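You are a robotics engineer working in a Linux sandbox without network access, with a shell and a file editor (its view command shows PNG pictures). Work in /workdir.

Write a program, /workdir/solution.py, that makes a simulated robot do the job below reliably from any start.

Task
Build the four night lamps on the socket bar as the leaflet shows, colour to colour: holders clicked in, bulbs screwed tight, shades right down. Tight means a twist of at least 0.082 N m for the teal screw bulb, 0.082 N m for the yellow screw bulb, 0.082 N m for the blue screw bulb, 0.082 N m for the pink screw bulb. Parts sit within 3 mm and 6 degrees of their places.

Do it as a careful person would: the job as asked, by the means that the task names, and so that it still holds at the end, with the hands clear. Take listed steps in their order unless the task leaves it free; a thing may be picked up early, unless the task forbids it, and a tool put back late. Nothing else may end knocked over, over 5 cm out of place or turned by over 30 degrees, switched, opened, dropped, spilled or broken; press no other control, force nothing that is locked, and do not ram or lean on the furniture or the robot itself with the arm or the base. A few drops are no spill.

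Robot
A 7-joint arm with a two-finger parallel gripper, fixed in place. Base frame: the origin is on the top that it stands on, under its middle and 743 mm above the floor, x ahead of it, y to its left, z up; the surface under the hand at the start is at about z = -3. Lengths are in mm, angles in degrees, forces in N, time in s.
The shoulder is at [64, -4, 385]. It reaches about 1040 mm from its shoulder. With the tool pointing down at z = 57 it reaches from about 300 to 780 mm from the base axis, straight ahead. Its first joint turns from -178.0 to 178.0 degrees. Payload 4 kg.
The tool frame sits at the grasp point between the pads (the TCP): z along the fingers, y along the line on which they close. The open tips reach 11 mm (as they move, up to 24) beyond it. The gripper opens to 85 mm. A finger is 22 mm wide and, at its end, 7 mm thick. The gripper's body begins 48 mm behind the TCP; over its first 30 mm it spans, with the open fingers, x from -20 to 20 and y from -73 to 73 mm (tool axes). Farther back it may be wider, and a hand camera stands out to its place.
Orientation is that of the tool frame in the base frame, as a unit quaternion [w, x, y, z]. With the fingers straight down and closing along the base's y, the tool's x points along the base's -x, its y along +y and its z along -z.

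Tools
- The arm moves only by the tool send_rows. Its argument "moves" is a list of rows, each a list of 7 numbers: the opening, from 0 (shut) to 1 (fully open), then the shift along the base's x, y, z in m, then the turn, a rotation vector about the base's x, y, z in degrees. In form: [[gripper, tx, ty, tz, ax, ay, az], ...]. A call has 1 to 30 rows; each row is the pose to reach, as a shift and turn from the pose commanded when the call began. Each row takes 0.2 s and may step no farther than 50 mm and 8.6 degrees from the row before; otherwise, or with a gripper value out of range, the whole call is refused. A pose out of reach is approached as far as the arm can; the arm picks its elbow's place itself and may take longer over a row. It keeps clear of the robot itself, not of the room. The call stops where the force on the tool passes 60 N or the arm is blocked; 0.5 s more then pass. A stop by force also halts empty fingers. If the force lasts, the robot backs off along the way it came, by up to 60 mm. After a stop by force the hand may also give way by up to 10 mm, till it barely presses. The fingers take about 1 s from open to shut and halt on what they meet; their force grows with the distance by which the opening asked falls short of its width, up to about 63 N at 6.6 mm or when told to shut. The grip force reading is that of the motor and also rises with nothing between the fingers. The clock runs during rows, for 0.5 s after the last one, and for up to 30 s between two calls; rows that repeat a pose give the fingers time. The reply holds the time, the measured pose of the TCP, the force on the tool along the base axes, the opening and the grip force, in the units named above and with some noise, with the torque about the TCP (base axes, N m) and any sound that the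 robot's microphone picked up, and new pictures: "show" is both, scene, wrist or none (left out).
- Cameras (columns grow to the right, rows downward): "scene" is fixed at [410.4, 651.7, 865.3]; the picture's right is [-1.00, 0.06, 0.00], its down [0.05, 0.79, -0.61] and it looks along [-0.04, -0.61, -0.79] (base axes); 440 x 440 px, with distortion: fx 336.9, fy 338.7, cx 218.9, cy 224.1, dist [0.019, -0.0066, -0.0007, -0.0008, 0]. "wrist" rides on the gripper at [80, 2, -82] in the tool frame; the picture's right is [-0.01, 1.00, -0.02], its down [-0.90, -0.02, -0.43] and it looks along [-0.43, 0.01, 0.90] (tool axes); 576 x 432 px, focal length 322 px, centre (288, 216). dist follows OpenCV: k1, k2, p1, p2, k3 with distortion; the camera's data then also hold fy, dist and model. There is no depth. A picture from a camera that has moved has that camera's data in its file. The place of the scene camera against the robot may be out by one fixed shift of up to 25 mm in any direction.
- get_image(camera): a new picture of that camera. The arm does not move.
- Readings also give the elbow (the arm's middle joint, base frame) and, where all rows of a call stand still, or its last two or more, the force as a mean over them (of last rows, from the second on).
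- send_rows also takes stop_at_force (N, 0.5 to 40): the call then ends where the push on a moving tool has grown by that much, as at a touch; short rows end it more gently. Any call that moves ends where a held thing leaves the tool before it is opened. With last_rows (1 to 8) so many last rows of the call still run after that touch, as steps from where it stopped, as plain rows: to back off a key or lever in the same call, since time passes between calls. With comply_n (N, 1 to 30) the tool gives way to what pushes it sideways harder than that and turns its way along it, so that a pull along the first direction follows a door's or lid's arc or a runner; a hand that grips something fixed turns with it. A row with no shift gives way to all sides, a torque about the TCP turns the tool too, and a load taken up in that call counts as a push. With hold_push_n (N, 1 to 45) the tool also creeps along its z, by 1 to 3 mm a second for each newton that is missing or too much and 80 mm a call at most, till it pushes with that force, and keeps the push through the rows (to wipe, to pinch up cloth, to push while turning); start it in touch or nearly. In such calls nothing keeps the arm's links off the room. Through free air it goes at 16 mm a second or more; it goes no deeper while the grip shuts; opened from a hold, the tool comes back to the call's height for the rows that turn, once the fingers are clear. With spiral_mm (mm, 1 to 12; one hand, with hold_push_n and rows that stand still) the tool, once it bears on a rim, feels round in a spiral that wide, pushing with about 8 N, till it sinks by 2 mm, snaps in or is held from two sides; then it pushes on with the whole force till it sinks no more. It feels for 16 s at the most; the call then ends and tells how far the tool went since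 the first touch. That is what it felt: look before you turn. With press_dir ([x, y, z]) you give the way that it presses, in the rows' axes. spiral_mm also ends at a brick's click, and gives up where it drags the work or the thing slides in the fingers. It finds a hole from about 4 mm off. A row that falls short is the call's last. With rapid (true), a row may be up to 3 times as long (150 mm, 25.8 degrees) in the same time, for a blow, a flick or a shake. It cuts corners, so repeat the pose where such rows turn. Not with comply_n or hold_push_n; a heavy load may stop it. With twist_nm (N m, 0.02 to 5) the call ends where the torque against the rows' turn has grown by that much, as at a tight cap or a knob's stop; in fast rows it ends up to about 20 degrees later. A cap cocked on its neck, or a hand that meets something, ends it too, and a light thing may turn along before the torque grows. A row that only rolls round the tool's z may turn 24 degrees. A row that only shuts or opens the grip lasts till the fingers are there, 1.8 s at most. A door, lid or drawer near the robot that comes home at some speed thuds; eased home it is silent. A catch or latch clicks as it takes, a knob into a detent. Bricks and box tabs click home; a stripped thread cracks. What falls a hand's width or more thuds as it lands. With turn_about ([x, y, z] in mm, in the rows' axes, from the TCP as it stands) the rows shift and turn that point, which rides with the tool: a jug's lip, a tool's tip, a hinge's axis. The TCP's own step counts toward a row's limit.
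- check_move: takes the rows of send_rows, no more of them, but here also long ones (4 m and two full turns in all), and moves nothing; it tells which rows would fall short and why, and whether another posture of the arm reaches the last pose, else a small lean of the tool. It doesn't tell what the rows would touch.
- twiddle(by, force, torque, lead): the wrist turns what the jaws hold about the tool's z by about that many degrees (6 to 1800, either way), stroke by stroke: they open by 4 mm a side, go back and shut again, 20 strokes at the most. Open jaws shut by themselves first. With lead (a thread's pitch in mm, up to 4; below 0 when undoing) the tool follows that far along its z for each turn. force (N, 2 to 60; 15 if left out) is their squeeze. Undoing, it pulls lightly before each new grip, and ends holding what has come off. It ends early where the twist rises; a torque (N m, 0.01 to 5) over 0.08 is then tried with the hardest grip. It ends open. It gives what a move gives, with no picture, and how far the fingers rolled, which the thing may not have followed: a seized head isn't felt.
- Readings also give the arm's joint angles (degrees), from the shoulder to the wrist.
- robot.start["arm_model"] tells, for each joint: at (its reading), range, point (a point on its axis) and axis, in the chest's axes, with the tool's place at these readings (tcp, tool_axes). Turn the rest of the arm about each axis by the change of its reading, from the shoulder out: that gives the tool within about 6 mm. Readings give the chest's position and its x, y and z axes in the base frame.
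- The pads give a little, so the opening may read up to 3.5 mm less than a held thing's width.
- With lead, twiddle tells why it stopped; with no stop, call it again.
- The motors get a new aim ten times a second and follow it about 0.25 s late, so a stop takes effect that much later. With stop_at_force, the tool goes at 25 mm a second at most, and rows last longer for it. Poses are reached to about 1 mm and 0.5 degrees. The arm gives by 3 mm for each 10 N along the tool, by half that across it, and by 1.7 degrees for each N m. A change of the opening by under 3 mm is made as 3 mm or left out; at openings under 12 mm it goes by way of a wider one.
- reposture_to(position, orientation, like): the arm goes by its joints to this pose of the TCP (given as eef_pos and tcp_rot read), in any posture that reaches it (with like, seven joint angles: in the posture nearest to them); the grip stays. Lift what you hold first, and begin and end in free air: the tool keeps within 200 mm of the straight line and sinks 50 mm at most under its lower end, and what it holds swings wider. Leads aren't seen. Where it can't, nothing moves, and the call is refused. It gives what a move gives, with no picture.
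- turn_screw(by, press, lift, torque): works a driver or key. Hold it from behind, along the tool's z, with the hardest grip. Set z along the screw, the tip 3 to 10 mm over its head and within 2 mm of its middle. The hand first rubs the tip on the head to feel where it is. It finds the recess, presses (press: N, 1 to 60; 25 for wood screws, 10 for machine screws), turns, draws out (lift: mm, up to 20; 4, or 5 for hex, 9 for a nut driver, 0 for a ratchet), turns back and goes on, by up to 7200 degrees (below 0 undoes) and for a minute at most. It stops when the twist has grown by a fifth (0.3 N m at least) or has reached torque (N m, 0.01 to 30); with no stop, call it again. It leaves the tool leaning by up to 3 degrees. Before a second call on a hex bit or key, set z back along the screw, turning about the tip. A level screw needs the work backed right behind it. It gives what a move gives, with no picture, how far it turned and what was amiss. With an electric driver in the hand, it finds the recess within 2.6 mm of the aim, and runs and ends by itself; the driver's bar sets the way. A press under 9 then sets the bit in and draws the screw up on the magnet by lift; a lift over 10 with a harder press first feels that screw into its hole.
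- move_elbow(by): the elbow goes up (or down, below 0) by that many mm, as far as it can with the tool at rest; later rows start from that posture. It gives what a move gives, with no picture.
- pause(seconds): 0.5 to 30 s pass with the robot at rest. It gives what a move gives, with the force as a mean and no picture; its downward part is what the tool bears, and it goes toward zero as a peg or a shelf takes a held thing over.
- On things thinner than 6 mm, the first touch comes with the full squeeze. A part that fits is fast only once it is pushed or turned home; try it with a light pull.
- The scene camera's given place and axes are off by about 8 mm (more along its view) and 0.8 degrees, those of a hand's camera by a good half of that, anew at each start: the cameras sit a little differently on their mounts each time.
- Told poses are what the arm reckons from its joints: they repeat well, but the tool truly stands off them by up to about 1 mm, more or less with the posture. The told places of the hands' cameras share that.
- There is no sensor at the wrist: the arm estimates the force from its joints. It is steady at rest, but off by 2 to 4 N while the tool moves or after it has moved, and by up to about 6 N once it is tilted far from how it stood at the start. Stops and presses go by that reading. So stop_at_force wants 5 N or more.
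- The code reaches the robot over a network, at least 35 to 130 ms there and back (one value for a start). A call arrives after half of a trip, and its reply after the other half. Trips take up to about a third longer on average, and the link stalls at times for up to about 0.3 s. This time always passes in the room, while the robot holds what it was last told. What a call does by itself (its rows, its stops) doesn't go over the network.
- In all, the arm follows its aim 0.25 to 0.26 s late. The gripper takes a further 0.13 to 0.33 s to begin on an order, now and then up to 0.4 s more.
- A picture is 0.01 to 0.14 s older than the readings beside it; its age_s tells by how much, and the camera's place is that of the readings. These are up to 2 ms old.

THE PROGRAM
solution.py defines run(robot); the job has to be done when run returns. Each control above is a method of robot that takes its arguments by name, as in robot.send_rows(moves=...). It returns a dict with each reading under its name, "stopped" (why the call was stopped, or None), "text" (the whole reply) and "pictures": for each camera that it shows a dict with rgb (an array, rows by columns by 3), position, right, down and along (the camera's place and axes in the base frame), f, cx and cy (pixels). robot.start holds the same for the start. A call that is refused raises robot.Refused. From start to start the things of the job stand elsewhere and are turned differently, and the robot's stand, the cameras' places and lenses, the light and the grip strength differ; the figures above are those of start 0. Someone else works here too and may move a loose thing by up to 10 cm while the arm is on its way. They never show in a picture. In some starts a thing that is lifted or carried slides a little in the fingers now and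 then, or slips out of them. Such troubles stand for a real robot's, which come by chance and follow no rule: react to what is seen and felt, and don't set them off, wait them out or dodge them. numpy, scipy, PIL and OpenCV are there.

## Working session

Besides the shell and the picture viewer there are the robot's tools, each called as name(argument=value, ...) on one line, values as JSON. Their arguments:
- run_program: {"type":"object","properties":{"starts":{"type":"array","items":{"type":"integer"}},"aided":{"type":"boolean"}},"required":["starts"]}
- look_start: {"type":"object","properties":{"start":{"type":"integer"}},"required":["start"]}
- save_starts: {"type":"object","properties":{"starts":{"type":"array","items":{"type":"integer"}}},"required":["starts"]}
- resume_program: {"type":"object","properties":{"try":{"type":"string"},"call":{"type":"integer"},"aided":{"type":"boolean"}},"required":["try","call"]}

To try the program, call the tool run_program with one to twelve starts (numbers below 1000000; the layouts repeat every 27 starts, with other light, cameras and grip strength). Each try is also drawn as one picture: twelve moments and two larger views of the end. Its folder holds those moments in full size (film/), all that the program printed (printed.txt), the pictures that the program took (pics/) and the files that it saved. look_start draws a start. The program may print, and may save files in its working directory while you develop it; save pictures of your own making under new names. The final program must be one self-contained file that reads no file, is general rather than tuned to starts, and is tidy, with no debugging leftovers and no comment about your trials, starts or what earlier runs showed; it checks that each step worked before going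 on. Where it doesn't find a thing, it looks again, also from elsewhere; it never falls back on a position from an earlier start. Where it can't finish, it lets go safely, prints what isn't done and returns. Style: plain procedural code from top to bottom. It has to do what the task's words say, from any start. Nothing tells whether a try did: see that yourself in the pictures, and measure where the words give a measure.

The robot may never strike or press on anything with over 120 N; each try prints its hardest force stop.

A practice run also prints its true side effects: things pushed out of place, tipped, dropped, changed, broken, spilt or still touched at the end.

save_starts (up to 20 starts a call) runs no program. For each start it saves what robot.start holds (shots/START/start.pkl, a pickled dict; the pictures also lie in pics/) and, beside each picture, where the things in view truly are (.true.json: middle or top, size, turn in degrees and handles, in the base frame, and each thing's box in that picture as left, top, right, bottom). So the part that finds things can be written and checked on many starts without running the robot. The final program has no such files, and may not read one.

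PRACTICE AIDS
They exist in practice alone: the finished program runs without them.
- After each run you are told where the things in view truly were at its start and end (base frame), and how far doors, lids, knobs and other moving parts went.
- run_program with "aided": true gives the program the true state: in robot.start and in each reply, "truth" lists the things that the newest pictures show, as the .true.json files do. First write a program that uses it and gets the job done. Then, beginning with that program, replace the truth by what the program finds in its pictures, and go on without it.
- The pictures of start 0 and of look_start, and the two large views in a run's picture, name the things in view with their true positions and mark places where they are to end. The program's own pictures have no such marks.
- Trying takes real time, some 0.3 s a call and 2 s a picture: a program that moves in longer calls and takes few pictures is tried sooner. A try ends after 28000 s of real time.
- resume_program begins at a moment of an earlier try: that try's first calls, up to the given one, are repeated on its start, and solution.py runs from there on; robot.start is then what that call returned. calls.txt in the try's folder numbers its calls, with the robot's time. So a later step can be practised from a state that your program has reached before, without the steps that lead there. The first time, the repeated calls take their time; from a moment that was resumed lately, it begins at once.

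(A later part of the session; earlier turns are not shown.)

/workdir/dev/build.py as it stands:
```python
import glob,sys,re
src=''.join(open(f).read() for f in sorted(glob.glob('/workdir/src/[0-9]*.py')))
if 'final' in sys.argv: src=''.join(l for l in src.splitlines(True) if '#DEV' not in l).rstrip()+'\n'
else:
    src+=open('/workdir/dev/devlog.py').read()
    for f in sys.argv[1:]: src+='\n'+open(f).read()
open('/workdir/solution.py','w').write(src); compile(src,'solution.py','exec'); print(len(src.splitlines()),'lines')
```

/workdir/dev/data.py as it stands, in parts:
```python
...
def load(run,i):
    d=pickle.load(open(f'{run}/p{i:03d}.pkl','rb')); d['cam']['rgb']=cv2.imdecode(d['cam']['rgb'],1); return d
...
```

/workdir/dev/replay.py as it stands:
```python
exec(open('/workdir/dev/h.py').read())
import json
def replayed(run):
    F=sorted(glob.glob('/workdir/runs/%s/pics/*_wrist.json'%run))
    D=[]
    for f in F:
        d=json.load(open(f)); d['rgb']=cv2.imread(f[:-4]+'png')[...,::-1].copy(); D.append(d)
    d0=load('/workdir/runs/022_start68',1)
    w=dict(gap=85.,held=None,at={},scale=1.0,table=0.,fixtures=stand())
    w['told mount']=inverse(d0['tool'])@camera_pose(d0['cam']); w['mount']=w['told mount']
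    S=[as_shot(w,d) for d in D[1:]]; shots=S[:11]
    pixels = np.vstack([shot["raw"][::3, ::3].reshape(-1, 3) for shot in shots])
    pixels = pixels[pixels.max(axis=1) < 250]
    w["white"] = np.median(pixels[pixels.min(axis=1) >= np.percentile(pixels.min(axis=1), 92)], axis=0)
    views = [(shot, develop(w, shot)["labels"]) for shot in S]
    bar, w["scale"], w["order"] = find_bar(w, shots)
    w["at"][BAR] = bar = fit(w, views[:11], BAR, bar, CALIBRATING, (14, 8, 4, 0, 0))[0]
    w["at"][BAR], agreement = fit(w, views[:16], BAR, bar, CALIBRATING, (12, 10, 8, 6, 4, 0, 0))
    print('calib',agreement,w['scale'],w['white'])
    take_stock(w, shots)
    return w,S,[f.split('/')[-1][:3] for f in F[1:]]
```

run_program(starts=[1024,1025,1026,3010,3011,3012,3013,3014,3015,3016,3017,3018])

```text
start 1024: the program ran to its end; ended at 1791 s after 982 calls; force stops 0; side effects: none; picture: runs/034_start1024/film.png
truly, at the start (base frame, mm): socket bar middle [172.0, 271.0, 9.0], turned -86.0 degrees; teal mini shade middle [330.0, -12.0, 35.0], turned 109.0 degrees; yellow mini shade middle [199.0, -31.0, 35.0], turned -83.0 degrees; blue mini shade middle [166.0, -241.0, 26.0], turned -169.0 degrees; pink mini shade middle [335.0, -102.0, 35.0], turned 91.0 degrees; teal plug-in holder middle [110.0, 530.0, 30.0], turned -81.0 degrees; teal screw bulb middle [154.0, 730.0, 6.0], turned -105.0 degrees; yellow plug-in holder middle [302.0, 543.0, 10.0], turned -52.0 degrees; yellow screw bulb middle [32.0, 607.0, 31.0], turned -113.0 degrees; blue plug-in holder middle [46.0, 519.0, 30.0], turned -81.0 degrees; blue screw bulb middle [302.0, 653.0, 6.0], turned -46.0 degrees; pink plug-in holder middle [175.0, 540.0, 30.0], turned -81.0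 degrees; pink screw bulb middle [65.0, 684.0, 6.0], turned -114.0 degrees; bulb board middle [135.0, 578.0, 6.0], turned -81.0 degrees
truly, at the end (base frame, mm): socket bar middle [172.0, 272.0, 9.0], turned -86.0 degrees; teal mini shade middle [161.0, 424.0, 75.0], turned 95.0 degrees; yellow mini shade middle [169.0, 323.0, 75.0], turned -85.0 degrees; blue mini shade middle [176.0, 223.0, 75.0], turned -175.0 degrees; pink mini shade middle [183.0, 121.0, 75.0], turned 94.0 degrees; teal screw bulb middle [161.0, 424.0, 75.0], turned -102.0 degrees; yellow screw bulb middle [168.0, 323.0, 75.0], turned -168.0 degrees; blue screw bulb middle [176.0, 222.0, 75.0], turned 110.0 degrees; night lamp leaflet middle [428.0, 307.0, 129.0], turned -79.0 degrees
truly, parts that move: brown mailer left inner wall turns from 90 (shut) to 0 (open) degrees: 0 at the start, 0 to 0 on the way, 0 at the end
looking round: the arm did not get there (stopped in row 6: the arm was blocked (arm near the robot's body))
looking round: the arm did not get there (stopped in row 7: the arm was blocked (arm near the robot's body))
yellow holder: there is no way to grip it just now
All four lamps are built.

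start 1025: the program ran to its end; ended at 1490 s after 765 calls; force stops 0; side effects: none; picture: runs/034_start1025/film.png
truly, at the start (base frame, mm): socket bar middle [394.0, -20.0, 5.0], turned -136.0 degrees; teal mini shade middle [117.0, -436.0, 25.0], turned -117.0 degrees; yellow mini shade middle [137.0, -220.0, 29.0], turned -139.0 degrees; blue mini shade middle [60.0, -333.0, 29.0], turned -77.0 degrees; pink mini shade middle [198.0, -305.0, 29.0], turned 160.0 degrees; teal plug-in holder middle [575.0, 206.0, 18.0], turned -175.0 degrees; teal screw bulb middle [712.0, 226.0, 3.0], turned 146.0 degrees; yellow plug-in holder middle [600.0, 37.0, 9.0], turned 133.0 degrees; yellow screw bulb middle [573.0, 258.0, 25.0], turned -48.0 degrees; blue plug-in holder middle [518.0, 203.0, 24.0], turned -135.0 degrees; blue screw bulb middle [768.0, 101.0, 3.0], turned 12.0 degrees; pink plug-in holder middle [599.0, 122.0, 24.0], turned -135.0 degrees; pink screw bulb middle [634.0, 310.0, 3.0], turned 90.0 degrees; night lamp leaflet middle [555.0, -233.0, 117.0], turned -135.0 degrees
truly, at the end (base frame, mm): socket bar middle [394.0, -23.0, 5.0], turned -135.0 degrees; teal mini shade middle [488.0, 72.0, 64.0], turned -135.0 degrees; yellow mini shade middle [425.0, 9.0, 64.0], turned -134.0 degrees; blue mini shade middle [363.0, -55.0, 64.0], turned -45.0 degrees; pink mini shade middle [300.0, -118.0, 64.0], turned 135.0 degrees; yellow screw bulb middle [426.0, 9.0, 64.0], turned -19.0 degrees; blue screw bulb middle [363.0, -54.0, 64.0], turned 34.0 degrees; pink screw bulb middle [300.0, -117.0, 64.0], turned -83.0 degrees; night lamp leaflet middle [556.0, -227.0, 117.0], turned -134.0 degrees; shade board middle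 [144.0, -296.0, -5.0], turned -135.0 degrees
teal bulb: the fingers did not close on it squarely
All four lamps are built.

start 1026: the program ran to its end; ended at 1693 s after 1013 calls; force stops 0; side effects: none; picture: runs/034_start1026/film.png
truly, at the start (base frame, mm): socket bar middle [388.0, -26.0, 13.0], turned -142.0 degrees; teal mini shade middle [98.0, -410.0, 34.0], turned 43.0 degrees; yellow mini shade middle [139.0, -178.0, 37.0], turned -146.0 degrees; blue mini shade middle [-3.0, -365.0, 28.0], turned 128.0 degrees; pink mini shade middle [242.0, -263.0, 37.0], turned 138.0 degrees; teal plug-in holder middle [586.0, 140.0, 33.0], turned -142.0 degrees; teal screw bulb middle [766.0, 129.0, 11.0], turned -16.0 degrees; yellow plug-in holder middle [661.0, 45.0, 33.0], turned 38.0 degrees; yellow screw bulb middle [614.0, 239.0, 33.0], turned -166.0 degrees; blue plug-in holder middle [549.0, 188.0, 33.0], turned -142.0 degrees; blue screw bulb middle [793.0, 31.0, 10.0], turned -163.0 degrees; pink plug-in holder middle [624.0, 93.0, 33.0], turned -142.0 degrees; pink screw bulb middle [687.0, 258.0, 9.0], turned -30.0 degrees
truly, at the end (base frame, mm): socket bar middle [389.0, -27.0, 13.0], turned -142.0 degrees; teal mini shade middle [499.0, 61.0, 74.0], turned 38.0 degrees; yellow mini shade middle [426.0, 3.0, 74.0], turned -142.0 degrees; blue mini shade middle [352.0, -55.0, 74.0], turned 128.0 degrees; pink mini shade middle [278.0, -113.0, 74.0], turned -141.0 degrees; teal screw bulb middle [500.0, 61.0, 74.0], turned -67.0 degrees; yellow screw bulb middle [426.0, 3.0, 74.0], turned -147.0 degrees; blue screw bulb middle [352.0, -55.0, 74.0], turned 60.0 degrees; pink screw bulb middle [278.0, -114.0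, 74.0], turned -19.0 degrees; night lamp leaflet middle [535.0, -228.0, 126.0], turned -141.0 degrees
truly, parts that move: brown mailer left inner wall turns from 90 (shut) to 0 (open) degrees: 0 at the start, 0 to 0 on the way, 0 at the end
All four lamps are built.

start 3010: the program ran to its end; ended at 1470 s after 780 calls; force stops 0; side effects: none; picture: runs/034_start3010/film.png
truly, at the start (base frame, mm): socket bar middle [287.0, 90.0, 16.0], turned -102.0 degrees; teal mini shade middle [273.0, -395.0, 32.0], turned -23.0 degrees; yellow mini shade middle [221.0, -172.0, 42.0], turned -103.0 degrees; blue mini shade middle [121.0, -336.0, 37.0], turned 75.0 degrees; pink mini shade middle [345.0, -230.0, 42.0], turned 126.0 degrees; teal plug-in holder middle [329.0, 368.0, 37.0], turned -99.0 degrees; teal screw bulb middle [446.0, 516.0, 13.0], turned -133.0 degrees; yellow plug-in holder middle [453.0, 349.0, 37.0], turned 81.0 degrees; yellow screw bulb middle [280.0, 462.0, 38.0], turned 126.0 degrees; blue plug-in holder middle [267.0, 378.0, 37.0], turned -99.0 degrees; blue screw bulb middle [519.0, 507.0, 13.0], turned 71.0 degrees; pink plug-in holder middle [391.0, 358.0, 37.0], turned -99.0 degrees; pink screw bulb middle [323.0, 537.0, 13.0], turned -150.0 degrees; night lamp leaflet middle [556.0, 62.0, 140.0], turned -99.0 degrees
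truly, at the end (base frame, mm): socket bar middle [289.0, 89.0, 16.0], turned -103.0 degrees; teal mini shade middle [322.0, 231.0, 80.0], turned -13.0 degrees; yellow mini shade middle [300.0, 136.0, 80.0], turned -103.0 degrees; blue mini shade middle [278.0, 42.0, 80.0], turned 77.0 degrees; pink mini shade middle [257.0, -53.0, 80.0], turned 167.0 degrees; yellow screw bulb middle [300.0, 137.0, 80.0], turned 125.0 degrees; blue screw bulb middle [278.0, 42.0, 80.0], turned 63.0 degrees; pink screw bulb middle [256.0, -54.0, 80.0], turned -9.0 degrees; night lamp leaflet middle [556.0, 62.0, 140.0], turned -99.0 degrees
truly, parts that move: brown mailer left inner wall turns from 90 (shut) to 0 (open) degrees: 0 at the start, 0 to 0 on the way, 0 at the end
All four lamps are built.

start 3011: the program ran to its end; ended at 1663 s after 872 calls; force stops 0; side effects: none; picture: runs/034_start3011/film.png
truly, at the start (base frame, mm): socket bar middle [231.0, 184.0, 6.0], turned -90.0 degrees; teal mini shade middle [298.0, -335.0, 22.0], turned -33.0 degrees; blue mini shade middle [180.0, -317.0, 22.0], turned -105.0 degrees; teal plug-in holder middle [212.0, 454.0, 26.0], turned -92.0 degrees; teal screw bulb middle [307.0, 564.0, 12.0], turned -67.0 degrees; yellow plug-in holder middle [407.0, 414.0, 11.0], turned -27.0 degrees; yellow screw bulb middle [157.0, 536.0, 26.0], turned -111.0 degrees; blue plug-in holder middle [154.0, 456.0, 26.0], turned -92.0 degrees; blue screw bulb middle [385.0, 567.0, 4.0], turned 123.0 degrees; pink plug-in holder middle [271.0, 452.0, 26.0], turned -92.0 degrees; pink screw bulb middle [227.0, 607.0, 4.0], turned 24.0 degrees; night lamp leaflet middle [453.0, 164.0, 115.0], turned -91.0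 degrees; bulb board middle [243.0, 492.0, 4.0], turned -92.0 degrees
truly, at the end (base frame, mm): socket bar middle [242.0, 186.0, 6.0], turned -97.0 degrees; teal mini shade middle [260.0, 321.0, 66.0], turned -7.0 degrees; yellow mini shade middle [248.0, 231.0, 66.0], turned -98.0 degrees; blue mini shade middle [236.0, 141.0, 66.0], turned -98.0 degrees; pink mini shade middle [225.0, 51.0, 66.0], turned 83.0 degrees; teal screw bulb middle [260.0, 322.0, 66.0], turned -110.0 degrees; yellow screw bulb middle [248.0, 231.0, 66.0], turned 104.0 degrees; blue screw bulb middle [236.0, 141.0, 66.0], turned -68.0 degrees; pink screw bulb middle [225.0, 51.0, 66.0], turned -77.0 degrees; night lamp leaflet middle [453.0, 164.0, 115.0], turned -91.0 degrees; bulb board middle [243.0, 492.0, 4.0], turned -92.0 degrees
truly, parts that move: brown mailer left inner wall turns from 90 (shut) to 0 (open) degrees: 0 at the start, 0 to 0 on the way, 0 at the end; brown mailer left wall top turns from 90 (shut) to 0 (open) degrees: 0 at the start, 0 to 0 on the way, 0 at the end
All four lamps are built.

start 3012: the program ran to its end; ended at 1319 s after 709 calls; force stops 0; side effects: none; picture: runs/034_start3012/film.png
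truly, at the start (base frame, mm): socket bar middle [376.0, -89.0, 9.0], turned -147.0 degrees; teal mini shade middle [-11.0, -313.0, 33.0], turned -152.0 degrees; yellow mini shade middle [93.0, -246.0, 33.0], turned -147.0 degrees; blue mini shade middle [87.0, -438.0, 33.0], turned -6.0 degrees; pink mini shade middle [244.0, -292.0, 24.0], turned -78.0 degrees; teal plug-in holder middle [577.0, 70.0, 29.0], turned -147.0 degrees; teal screw bulb middle [769.0, 84.0, 6.0], turned 160.0 degrees; yellow plug-in holder middle [669.0, -105.0, 13.0], turned -99.0 degrees; yellow screw bulb middle [613.0, 167.0, 29.0], turned 158.0 degrees; blue plug-in holder middle [543.0, 121.0, 29.0], turned -147.0 degrees; blue screw bulb middle [799.0, 8.0, 6.0], turned 4.0 degrees; pink plug-in holder middle [610.0, 19.0, 29.0], turned -147.0 degrees; pink screw bulb middle [671.0, 147.0, 15.0], turned 175.0 degrees; bulb board middle [628.0, 67.0, 6.0], turned -147.0 degrees
truly, at the end (base frame, mm): socket bar middle [377.0, -90.0, 9.0], turned -147.0 degrees; teal mini shade middle [497.0, -13.0, 71.0], turned -147.0 degrees; yellow mini shade middle [418.0, -65.0, 71.0], turned -147.0 degrees; blue mini shade middle [337.0, -114.0, 71.0], turned 33.0 degrees; pink mini shade middle [258.0, -167.0, 71.0], turned -57.0 degrees; teal screw bulb middle [497.0, -12.0, 71.0], turned -146.0 degrees; yellow screw bulb middle [417.0, -64.0, 71.0], turned -167.0 degrees; blue screw bulb middle [338.0, -115.0, 71.0], turned 35.0 degrees; pink screw bulb middle [258.0, -167.0, 71.0], turned 6.0 degrees; night lamp leaflet middle [503.0, -314.0, 129.0], turned -147.0 degrees
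All four lamps are built.

start 3013: the program ran to its end; ended at 2466 s after 1313 calls; force stops 2, the hardest at 60 N; side effects: none; picture: runs/034_start3013/film.png
truly, at the start (base frame, mm): socket bar middle [372.0, 31.0, 10.0], turned -131.0 degrees; teal mini shade middle [227.0, -470.0, 26.0], turned -73.0 degrees; yellow mini shade middle [188.0, -192.0, 35.0], turned -139.0 degrees; blue mini shade middle [112.0, -248.0, 35.0], turned 149.0 degrees; pink mini shade middle [252.0, -312.0, 35.0], turned -154.0 degrees; teal plug-in holder middle [534.0, 248.0, 31.0], turned -129.0 degrees; teal screw bulb middle [649.0, 326.0, 8.0], turned 23.0 degrees; yellow plug-in holder middle [631.0, 169.0, 31.0], turned 51.0 degrees; yellow screw bulb middle [538.0, 354.0, 31.0], turned 68.0 degrees; blue plug-in holder middle [485.0, 288.0, 31.0], turned -129.0 degrees; blue screw bulb middle [712.0, 301.0, 7.0], turned 141.0 degrees; pink plug-in holder middle [582.0, 209.0, 31.0], turned -129.0 degrees; pink screw bulb middle [632.0, 410.0, 7.0], turned 94.0 degrees; night lamp leaflet middle [562.0, -123.0, 124.0], turned -131.0 degrees; bulb board middle [585.0, 262.0, 7.0], turned -129.0 degrees
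truly, at the end (base frame, mm): socket bar middle [322.0, 408.0, 10.0], turned -121.0 degrees; teal mini shade middle [396.0, 533.0, 74.0], turned -31.0 degrees; yellow mini shade middle [346.0, 450.0, 74.0], turned -31.0 degrees; blue mini shade middle [298.0, 367.0, 74.0], turned -120.0 degrees; pink mini shade middle [247.0, 282.0, 74.0], turned -31.0 degrees; teal plug-in holder middle [396.0, 534.0, 36.0], turned -121.0 degrees; teal screw bulb middle [396.0, 534.0, 74.0], turned -97.0 degrees; yellow plug-in holder middle [347.0, 451.0, 36.0], turned 59.0 degrees; yellow screw bulb middle [347.0, 451.0, 74.0], turned 85.0 degrees; blue plug-in holder middle [297.0, 367.0, 36.0], turned -121.0 degrees; blue screw bulb middle [297.0, 367.0, 74.0], turned -74.0 degrees; pink screw bulb middle [248.0, 283.0, 74.0], turned 116.0 degrees; bulb board middle [585.0, 262.0, 7.0], turned -129.0 degrees
pink holder: it is nowhere to be seen
pink holder: it is nowhere to be seen
pink holder: it did not come up freely
teal shade: the arm did not get there (stopped in row 6: the held thing left the tool)
teal shade: the arm did not get there (stopped in row 15: the held thing left the tool)
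All four lamps are built.

start 3014: the program ran to its end; ended at 1566 s after 885 calls; force stops 0; side effects: none; picture: runs/034_start3014/film.png
truly, at the start (base frame, mm): socket bar middle [327.0, 81.0, 8.0], turned -125.0 degrees; teal mini shade middle [201.0, -373.0, 33.0], turned -90.0 degrees; yellow mini shade middle [141.0, -186.0, 33.0], turned -121.0 degrees; blue mini shade middle [87.0, -292.0, 33.0], turned -47.0 degrees; pink mini shade middle [305.0, -144.0, 24.0], turned -32.0 degrees; teal plug-in holder middle [443.0, 299.0, 28.0], turned -122.0 degrees; teal screw bulb middle [614.0, 391.0, 5.0], turned -80.0 degrees; yellow plug-in holder middle [605.0, 191.0, 10.0], turned 176.0 degrees; yellow screw bulb middle [434.0, 401.0, 29.0], turned 140.0 degrees; blue plug-in holder middle [391.0, 331.0, 28.0], turned -122.0 degrees; blue screw bulb middle [658.0, 361.0, 5.0], turned 140.0 degrees; pink plug-in holder middle [495.0, 268.0, 28.0], turned -122.0 degrees; pink screw bulb middle [525.0, 436.0, 5.0], turned 123.0 degrees; bulb board middle [490.0, 319.0, 5.0], turned -122.0 degrees; night lamp leaflet middle [533.0, -72.0, 131.0], turned -122.0 degrees
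truly, at the end (base frame, mm): socket bar middle [327.0, 82.0, 8.0], turned -125.0 degrees; teal mini shade middle [408.0, 197.0, 70.0], turned -35.0 degrees; yellow mini shade middle [354.0, 120.0, 70.0], turned -126.0 degrees; blue mini shade middle [300.0, 43.0, 70.0], turned -35.0 degrees; pink mini shade middle [246.0, -33.0, 70.0], turned -125.0 degrees; teal screw bulb middle [409.0, 198.0, 70.0], turned 36.0 degrees; yellow screw bulb middle [354.0, 120.0, 70.0], turned -97.0 degrees; blue screw bulb middle [300.0, 44.0, 70.0], turned -172.0 degrees; pink screw bulb middle [246.0, -33.0, 70.0], turned 46.0 degrees; night lamp leaflet middle [533.0, -72.0, 131.0], turned -122.0 degrees
teal shade: it has moved
All four lamps are built.

start 3015: the program ran to its end; ended at 1748 s after 968 calls; force stops 0; side effects: none; picture: runs/034_start3015/film.png
truly, at the start (base frame, mm): socket bar middle [328.0, 209.0, 11.0], turned -101.0 degrees; teal mini shade middle [488.0, -208.0, 26.0], turned -170.0 degrees; yellow mini shade middle [241.0, -98.0, 35.0], turned -109.0 degrees; blue mini shade middle [234.0, -265.0, 32.0], turned 71.0 degrees; pink mini shade middle [350.0, -224.0, 35.0], turned -178.0 degrees; teal plug-in holder middle [382.0, 463.0, 30.0], turned -104.0 degrees; teal screw bulb middle [476.0, 584.0, 7.0], turned 33.0 degrees; yellow plug-in holder middle [556.0, 394.0, 15.0], turned 10.0 degrees; yellow screw bulb middle [344.0, 555.0, 31.0], turned 110.0 degrees; blue plug-in holder middle [325.0, 477.0, 30.0], turned -104.0 degrees; blue screw bulb middle [551.0, 593.0, 8.0], turned 63.0 degrees; pink plug-in holder middle [440.0, 449.0, 30.0], turned -104.0 degrees; pink screw bulb middle [399.0, 606.0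, 7.0], turned -176.0 degrees; bulb board middle [421.0, 495.0, 8.0], turned -104.0 degrees; night lamp leaflet middle [579.0, 136.0, 132.0], turned -104.0 degrees
truly, at the end (base frame, mm): socket bar middle [329.0, 210.0, 11.0], turned -102.0 degrees; teal mini shade middle [356.0, 345.0, 71.0], turned 168.0 degrees; yellow mini shade middle [338.0, 255.0, 71.0], turned -101.0 degrees; blue mini shade middle [320.0, 166.0, 71.0], turned 79.0 degrees; pink mini shade middle [302.0, 75.0, 71.0], turned 168.0 degrees; teal screw bulb middle [357.0, 345.0, 71.0], turned -79.0 degrees; yellow screw bulb middle [339.0, 255.0, 71.0], turned -17.0 degrees; blue screw bulb middle [320.0, 166.0, 71.0], turned -38.0 degrees; pink screw bulb middle [302.0, 75.0, 71.0], turned 14.0 degrees; night lamp leaflet middle [579.0, 136.0, 132.0], turned -104.0 degrees; bulb board middle [421.0, 495.0, 8.0], turned -104.0 degrees
truly, parts that move: brown mailer left inner wall turns from 90 (shut) to 0 (open) degrees: 0 at the start, 0 to 0 on the way, 0 at the end
pink shade: it has moved
All four lamps are built.

start 3016: the program ran to its end; ended at 1715 s after 962 calls; force stops 0; side effects: none; picture: runs/034_start3016/film.png
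truly, at the start (base frame, mm): socket bar middle [366.0, -20.0, 12.0], turned -133.0 degrees; teal mini shade middle [136.0, -407.0, 38.0], turned 60.0 degrees; yellow mini shade middle [157.0, -242.0, 38.0], turned -135.0 degrees; blue mini shade middle [81.0, -327.0, 38.0], turned 146.0 degrees; pink mini shade middle [290.0, -344.0, 38.0], turned -66.0 degrees; teal plug-in holder middle [544.0, 176.0, 34.0], turned -133.0 degrees; teal screw bulb middle [681.0, 272.0, 8.0], turned 70.0 degrees; yellow plug-in holder middle [578.0, -3.0, 15.0], turned -116.0 degrees; yellow screw bulb middle [557.0, 288.0, 34.0], turned -82.0 degrees; blue plug-in holder middle [470.0, 311.0, 16.0], turned 18.0 degrees; blue screw bulb middle [757.0, 276.0, 9.0], turned -119.0 degrees; pink screw bulb middle [606.0, 242.0, 34.0], turned 32.0 degrees; night lamp leaflet middle [564.0, -205.0, 132.0], turned -133.0 degrees
truly, at the end (base frame, mm): socket bar middle [366.0, -20.0, 12.0], turned -133.0 degrees; teal mini shade middle [473.0, 95.0, 80.0], turned 47.0 degrees; yellow mini shade middle [402.0, 18.0, 80.0], turned -133.0 degrees; blue mini shade middle [330.0, -58.0, 80.0], turned 137.0 degrees; pink mini shade middle [260.0, -133.0, 80.0], turned -43.0 degrees; teal screw bulb middle [473.0, 94.0, 80.0], turned 127.0 degrees; yellow screw bulb middle [402.0, 18.0, 80.0], turned 15.0 degrees; blue screw bulb middle [330.0, -58.0, 80.0], turned -171.0 degrees; pink screw bulb middle [260.0, -133.0, 80.0], turned 129.0 degrees; night lamp leaflet middle [564.0, -205.0, 132.0], turned -133.0 degrees; shade board middle [165.0, -320.0, -1.0], turned -131.0 degrees
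yellow holder: no free way for the arm
yellow holder: it has slid too far in the fingers
yellow holder: it has slid too far in the fingers
All four lamps are built.

start 3017: the program ran to its end; ended at 1396 s after 748 calls; force stops 0; side effects: none; picture: runs/034_start3017/film.png
truly, at the start (base frame, mm): socket bar middle [294.0, 50.0, 14.0], turned -83.0 degrees; teal mini shade middle [508.0, -306.0, 29.0], turned -26.0 degrees; blue mini shade middle [123.0, -360.0, 29.0], turned -23.0 degrees; pink mini shade middle [386.0, -226.0, 39.0], turned 103.0 degrees; teal plug-in holder middle [264.0, 302.0, 33.0], turned -89.0 degrees; teal screw bulb middle [323.0, 384.0, 34.0], turned 175.0 degrees; yellow plug-in holder middle [482.0, 367.0, 18.0], turned -99.0 degrees; yellow screw bulb middle [203.0, 383.0, 34.0], turned -114.0 degrees; blue plug-in holder middle [204.0, 301.0, 33.0], turned -89.0 degrees; blue screw bulb middle [354.0, 485.0, 11.0], turned 142.0 degrees; pink plug-in holder middle [324.0, 302.0, 33.0], turned -89.0 degrees; pink screw bulb middle [260.0, 446.0, 10.0], turned -148.0 degrees; bulb board middle [293.0, 343.0, 11.0], turned -89.0 degrees
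truly, at the end (base frame, mm): socket bar middle [295.0, 50.0, 14.0], turned -83.0 degrees; teal mini shade middle [280.0, 189.0, 75.0], turned 7.0 degrees; yellow mini shade middle [289.0, 97.0, 75.0], turned -83.0 degrees; blue mini shade middle [301.0, 4.0, 75.0], turned 7.0 degrees; pink mini shade middle [312.0, -88.0, 75.0], turned 97.0 degrees; teal screw bulb middle [279.0, 189.0, 75.0], turned 172.0 degrees; yellow screw bulb middle [290.0, 96.0, 75.0], turned -118.0 degrees; blue screw bulb middle [301.0, 4.0, 75.0], turned 76.0 degrees; pink screw bulb middle [311.0, -88.0, 75.0], turned 56.0 degrees; night lamp leaflet middle [544.0, 28.0, 132.0], turned -87.0 degrees; shade board middle [299.0, -302.0, 3.0], turned -89.0 degrees
All four lamps are built.

start 3018: the program ran to its end; ended at 1655 s after 885 calls; force stops 0; side effects: none; picture: runs/034_start3018/film.png
truly, at the start (base frame, mm): socket bar middle [308.0, -147.0, 6.0], turned -150.0 degrees; teal mini shade middle [-17.0, -568.0, 22.0], turned -50.0 degrees; yellow mini shade middle [35.0, -263.0, 32.0], turned -152.0 degrees; blue mini shade middle [53.0, -398.0, 32.0], turned -149.0 degrees; pink mini shade middle [-52.0, -324.0, 32.0], turned -85.0 degrees; teal plug-in holder middle [529.0, 4.0, 27.0], turned -147.0 degrees; teal screw bulb middle [634.0, -2.0, 28.0], turned -37.0 degrees; yellow plug-in holder middle [523.0, -184.0, 11.0], turned 11.0 degrees; yellow screw bulb middle [565.0, 103.0, 28.0], turned -25.0 degrees; blue plug-in holder middle [453.0, 132.0, 11.0], turned -1.0 degrees; blue screw bulb middle [647.0, -85.0, 12.0], turned 37.0 degrees; pink plug-in holder middle [563.0, -49.0, 27.0], turned -147.0 degrees; pink screw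 bulb middle [600.0, 50.0, 28.0], turned -53.0 degrees; night lamp leaflet middle [414.0, -386.0, 123.0], turned -152.0 degrees; shade board middle [23.0, -338.0, -5.0], turned -148.0 degrees
truly, at the end (base frame, mm): socket bar middle [308.0, -148.0, 6.0], turned -150.0 degrees; teal mini shade middle [434.0, -74.0, 70.0], turned -59.0 degrees; yellow mini shade middle [350.0, -123.0, 70.0], turned -150.0 degrees; blue mini shade middle [266.0, -172.0, 70.0], turned -150.0 degrees; pink mini shade middle [183.0, -221.0, 70.0], turned -60.0 degrees; teal screw bulb middle [434.0, -74.0, 70.0], turned -37.0 degrees; yellow screw bulb middle [350.0, -123.0, 70.0], turned -29.0 degrees; blue screw bulb middle [266.0, -172.0, 70.0], turned 12.0 degrees; pink screw bulb middle [183.0, -221.0, 70.0], turned -52.0 degrees; night lamp leaflet middle [414.0, -386.0, 123.0], turned -152.0 degrees; shade board middle [23.0, -338.0, -5.0], turned -148.0 degrees
All four lamps are built.
```

View /workdir/runs/034_start3013/film.png

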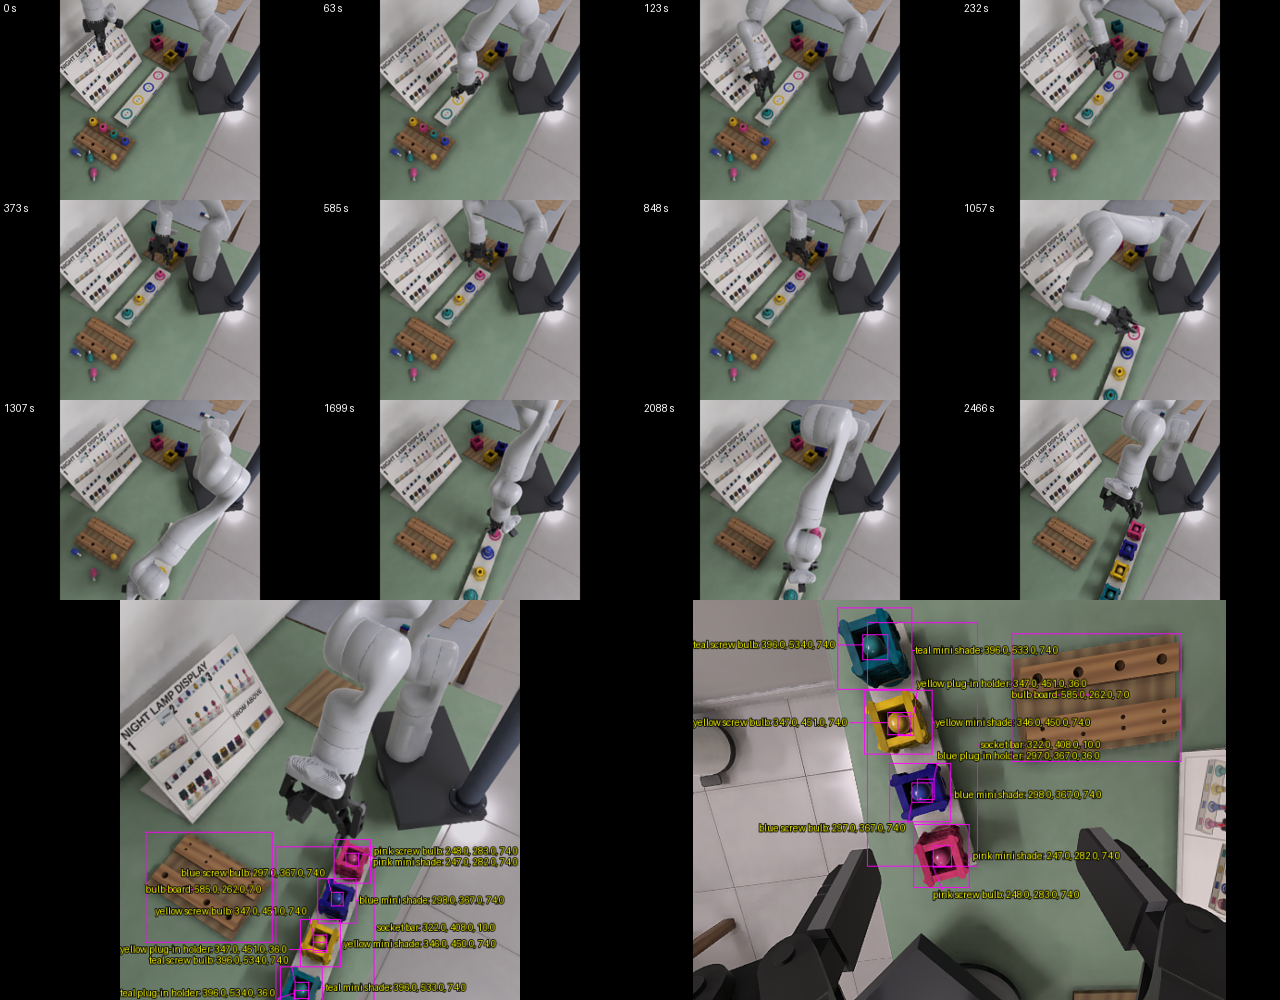

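```bash
cd /workdir && python3 dev/build.py
```

```text
1950 lines
```

run_program(starts=[3013,1024,3011,3016], aided=true)

```text
start 3013: the program ran to its end; ended at 1519 s after 850 calls; force stops 0; side effects: none; picture: runs/035_start3013/film.png
truly, at the start (base frame, mm): socket bar middle [372.0, 31.0, 10.0], turned -131.0 degrees; teal mini shade middle [227.0, -470.0, 26.0], turned -73.0 degrees; yellow mini shade middle [188.0, -192.0, 35.0], turned -139.0 degrees; blue mini shade middle [112.0, -248.0, 35.0], turned 149.0 degrees; pink mini shade middle [252.0, -312.0, 35.0], turned -154.0 degrees; teal plug-in holder middle [534.0, 248.0, 31.0], turned -129.0 degrees; teal screw bulb middle [649.0, 326.0, 8.0], turned 23.0 degrees; yellow plug-in holder middle [631.0, 169.0, 31.0], turned 51.0 degrees; yellow screw bulb middle [538.0, 354.0, 31.0], turned 68.0 degrees; blue plug-in holder middle [485.0, 288.0, 31.0], turned -129.0 degrees; blue screw bulb middle [712.0, 301.0, 7.0], turned 141.0 degrees; pink plug-in holder middle [582.0, 209.0, 31.0], turned -129.0 degrees; pink screw bulb middle [632.0, 410.0, 7.0], turned 94.0 degrees; night lamp leaflet middle [562.0, -123.0, 124.0], turned -131.0 degrees; bulb board middle [585.0, 262.0, 7.0], turned -129.0 degrees
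truly, at the end (base frame, mm): socket bar middle [373.0, 31.0, 10.0], turned -132.0 degrees; teal mini shade middle [470.0, 140.0, 74.0], turned -42.0 degrees; yellow mini shade middle [404.0, 67.0, 74.0], turned -132.0 degrees; blue mini shade middle [340.0, -5.0, 74.0], turned 138.0 degrees; pink mini shade middle [276.0, -77.0, 74.0], turned -132.0 degrees; teal screw bulb middle [470.0, 141.0, 74.0], turned -89.0 degrees; yellow screw bulb middle [405.0, 67.0, 74.0], turned 83.0 degrees; blue screw bulb middle [340.0, -5.0, 74.0], turned 74.0 degrees; pink screw bulb middle [276.0, -77.0, 74.0], turned 84.0 degrees; night lamp leaflet middle [562.0, -123.0, 124.0], turned -131.0 degrees
All four lamps are built.

start 1024: the program ran to its end; ended at 1704 s after 929 calls; force stops 0; side effects: none; picture: runs/035_start1024/film.png
truly, at the start (base frame, mm): socket bar middle [172.0, 271.0, 9.0], turned -86.0 degrees; teal mini shade middle [330.0, -12.0, 35.0], turned 109.0 degrees; yellow mini shade middle [199.0, -31.0, 35.0], turned -83.0 degrees; blue mini shade middle [166.0, -241.0, 26.0], turned -169.0 degrees; pink mini shade middle [335.0, -102.0, 35.0], turned 91.0 degrees; teal plug-in holder middle [110.0, 530.0, 30.0], turned -81.0 degrees; teal screw bulb middle [154.0, 730.0, 6.0], turned -105.0 degrees; yellow plug-in holder middle [302.0, 543.0, 10.0], turned -52.0 degrees; yellow screw bulb middle [32.0, 607.0, 31.0], turned -113.0 degrees; blue plug-in holder middle [46.0, 519.0, 30.0], turned -81.0 degrees; blue screw bulb middle [302.0, 653.0, 6.0], turned -46.0 degrees; pink plug-in holder middle [175.0, 540.0, 30.0], turned -81.0 degrees; pink screw bulb middle [65.0, 684.0, 6.0], turned -114.0 degrees;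 bulb board middle [135.0, 578.0, 6.0], turned -81.0 degrees
truly, at the end (base frame, mm): socket bar middle [172.0, 271.0, 9.0], turned -86.0 degrees; teal mini shade middle [162.0, 423.0, 75.0], turned 95.0 degrees; yellow mini shade middle [169.0, 323.0, 75.0], turned -86.0 degrees; blue mini shade middle [175.0, 221.0, 75.0], turned -176.0 degrees; pink mini shade middle [184.0, 120.0, 75.0], turned 94.0 degrees; teal screw bulb middle [161.0, 423.0, 75.0], turned -116.0 degrees; yellow screw bulb middle [169.0, 323.0, 75.0], turned -168.0 degrees; blue screw bulb middle [176.0, 222.0, 75.0], turned 133.0 degrees; night lamp leaflet middle [428.0, 307.0, 129.0], turned -79.0 degrees
truly, parts that move: brown mailer left inner wall turns from 90 (shut) to 0 (open) degrees: 0 at the start, 0 to 0 on the way, 0 at the end; brown mailer left wall top turns from 90 (shut) to 0 (open) degrees: 0 at the start, 0 to 0 on the way, 0 at the end
looking round: the arm did not get there (stopped in row 6: the arm was blocked (arm near the robot's body))
All four lamps are built.

start 3011: the program ran to its end; ended at 1811 s after 983 calls; force stops 0; side effects: none; picture: runs/035_start3011/film.png
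truly, at the start (base frame, mm): socket bar middle [231.0, 184.0, 6.0], turned -90.0 degrees; teal mini shade middle [298.0, -335.0, 22.0], turned -33.0 degrees; blue mini shade middle [180.0, -317.0, 22.0], turned -105.0 degrees; teal plug-in holder middle [212.0, 454.0, 26.0], turned -92.0 degrees; teal screw bulb middle [307.0, 564.0, 12.0], turned -67.0 degrees; yellow plug-in holder middle [407.0, 414.0, 11.0], turned -27.0 degrees; yellow screw bulb middle [157.0, 536.0, 26.0], turned -111.0 degrees; blue plug-in holder middle [154.0, 456.0, 26.0], turned -92.0 degrees; blue screw bulb middle [385.0, 567.0, 4.0], turned 123.0 degrees; pink plug-in holder middle [271.0, 452.0, 26.0], turned -92.0 degrees; pink screw bulb middle [227.0, 607.0, 4.0], turned 24.0 degrees; night lamp leaflet middle [453.0, 164.0, 115.0], turned -91.0 degrees; bulb board middle [243.0, 492.0, 4.0], turned -92.0 degrees
truly, at the end (base frame, mm): socket bar middle [232.0, 186.0, 6.0], turned -89.0 degrees; teal mini shade middle [231.0, 322.0, 66.0], turned 91.0 degrees; yellow mini shade middle [232.0, 231.0, 66.0], turned -89.0 degrees; blue mini shade middle [233.0, 141.0, 66.0], turned -89.0 degrees; pink mini shade middle [233.0, 49.0, 66.0], turned 90.0 degrees; teal screw bulb middle [231.0, 323.0, 66.0], turned 177.0 degrees; yellow screw bulb middle [232.0, 232.0, 66.0], turned 129.0 degrees; blue screw bulb middle [233.0, 141.0, 66.0], turned -77.0 degrees; pink screw bulb middle [234.0, 49.0, 66.0], turned -97.0 degrees; night lamp leaflet middle [453.0, 164.0, 115.0], turned -91.0 degrees
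truly, parts that move: brown mailer left inner wall turns from 90 (shut) to 0 (open) degrees: 0 at the start, 0 to 0 on the way, 0 at the end; brown mailer left wall top turns from 90 (shut) to 0 (open) degrees: 0 at the start, 0 to 0 on the way, 0 at the end
All four lamps are built.

start 3016: the program ran to its end; ended at 1462 s after 794 calls; force stops 0; side effects: none; picture: runs/035_start3016/film.png
truly, at the start (base frame, mm): socket bar middle [366.0, -20.0, 12.0], turned -133.0 degrees; teal mini shade middle [136.0, -407.0, 38.0], turned 60.0 degrees; yellow mini shade middle [157.0, -242.0, 38.0], turned -135.0 degrees; blue mini shade middle [81.0, -327.0, 38.0], turned 146.0 degrees; pink mini shade middle [290.0, -344.0, 38.0], turned -66.0 degrees; teal plug-in holder middle [544.0, 176.0, 34.0], turned -133.0 degrees; teal screw bulb middle [681.0, 272.0, 8.0], turned 70.0 degrees; yellow plug-in holder middle [578.0, -3.0, 15.0], turned -116.0 degrees; yellow screw bulb middle [557.0, 288.0, 34.0], turned -82.0 degrees; blue plug-in holder middle [470.0, 311.0, 16.0], turned 18.0 degrees; blue screw bulb middle [757.0, 276.0, 9.0], turned -119.0 degrees; pink screw bulb middle [606.0, 242.0, 34.0], turned 32.0 degrees; night lamp leaflet middle [564.0, -205.0, 132.0], turned -133.0 degrees
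truly, at the end (base frame, mm): socket bar middle [367.0, -20.0, 12.0], turned -133.0 degrees; teal mini shade middle [473.0, 94.0, 80.0], turned 45.0 degrees; yellow mini shade middle [402.0, 18.0, 80.0], turned -133.0 degrees; blue mini shade middle [331.0, -58.0, 80.0], turned 137.0 degrees; pink mini shade middle [260.0, -134.0, 80.0], turned -43.0 degrees; teal screw bulb middle [473.0, 94.0, 80.0], turned -122.0 degrees; yellow screw bulb middle [402.0, 18.0, 80.0], turned 16.0 degrees; blue screw bulb middle [331.0, -58.0, 80.0], turned 164.0 degrees; pink screw bulb middle [260.0, -134.0, 80.0], turned 130.0 degrees; night lamp leaflet middle [564.0, -205.0, 132.0], turned -133.0 degrees; shade board middle [165.0, -320.0, -1.0], turned -131.0 degrees
teal bulb: it has moved
All four lamps are built.
```

```bash
cd /workdir && awk '$2>228 && $2<330' runs/034_start3013/calls.txt | tr '\n' ';' | sed 's/ s send_rows//g; s/ s get_image/ IMG/g'; echo; awk '$2<330' runs/034_start3013/calls.txt | grep -c get_image; python3 - <<'EOF'
import json,glob
F=sorted(glob.glob('/workdir/runs/034_start3013/pics/*_wrist.json')); print(len(F)); print(json.load(open(F[40])).keys())
import cv2,numpy as np
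ims=[]
for f in F[38:50]:
    I=cv2.resize(cv2.imread(f[:-4]+'png'),(320,240),interpolation=cv2.INTER_AREA); cv2.putText(I,f.split('/')[-1][:3],(5,20),0,.6,(0,255,255),2); ims.append(I)
cv2.imwrite('/workdir/view/m1.png',np.vstack([np.hstack(ims[i:i+4]) for i in (0,4,8)]))
EOF
```

```text
120 229.0;121 229.1 IMG;122 231.9;123 232.0 IMG;124 234.8;125 234.9 IMG;126 237.6;127 237.6 IMG;128 239.9;129 241.2;130 241.2 IMG;131 243.5 s move_elbow;132 245.8;133 247.4;134 247.5 IMG;135 250.3;136 252.6;137 253.3;138 255.3;139 259.9;140 259.9 IMG;141 261.8;142 264.0;143 278.4;144 280.5;145 282.7;146 284.9;147 285.8;148 286.8;149 288.0;150 289.6;151 290.8;152 292.4;153 292.4 IMG;154 296.1;155 296.2 IMG;156 302.9;157 303.0 IMG;158 306.7;159 306.7 IMG;160 308.3;161 308.3 IMG;162 310.3;163 310.3 IMG;164 312.2;165 312.3 IMG;166 316.4;167 316.4 IMG;168 323.1;169 323.2 IMG;170 328.1;171 328.1 IMG;
52
282
dict_keys(['position', 'right', 'down', 'along', 'f', 'cx', 'cy', 'age_s'])
```

View /workdir/view/m1.png

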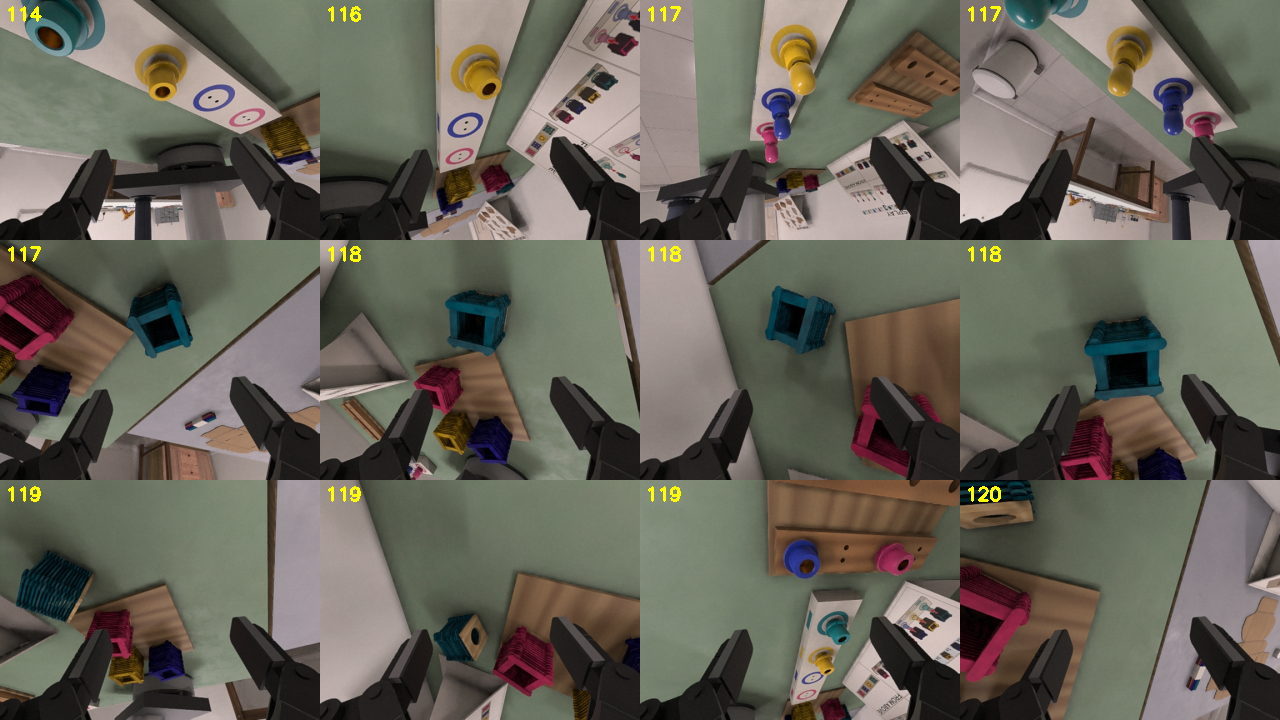

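```bash
cd /workdir && sed -i "s|F=sorted(glob.glob('/workdir/runs/%s/pics/\*_wrist.json'%run))|F=sorted(glob.glob('/workdir/runs/%s/pics/*_wrist.json'%run),key=lambda f:int(f.split('/')[-1].split('_')[0]))|; s|f.split('/')\[-1\]\[:3\] for f|int(f.split('/')[-1].split('_')[0]) for f|" dev/replay.py && cat > dev/pics.py <<'EOF'
import sys,glob,cv2,numpy as np
run,a,b=sys.argv[1],int(sys.argv[2]),int(sys.argv[3]); n=lambda f:int(f.split('/')[-1].split('_')[0])
F=[f for f in sorted(glob.glob('/workdir/runs/%s/pics/*_wrist.png'%run),key=n) if a<=n(f)<=b][:12]
ims=[]
for f in F:
    I=cv2.resize(cv2.imread(f),(320,240),interpolation=cv2.INTER_AREA); cv2.putText(I,str(n(f)),(5,20),0,.6,(0,255,255),2); ims.append(I)
ims+=[0*ims[0]]*(-len(ims)%4)
cv2.imwrite('/workdir/view/m1.png',np.vstack([np.hstack(ims[i:i+4]) for i in range(0,len(ims),4)]))
EOF
python3 dev/pics.py 034_start3013 134 163
```

```text
(no output)
```

View /workdir/view/m1.png

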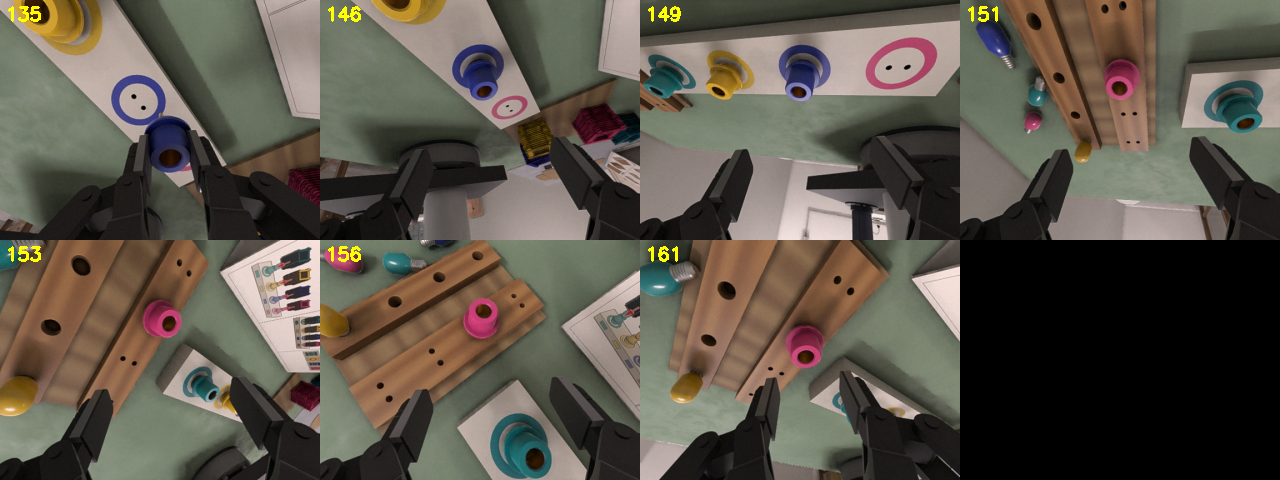

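```bash
cd /workdir && python3 dev/pics.py 034_start3013 162 210
```

```text
(no output)
```

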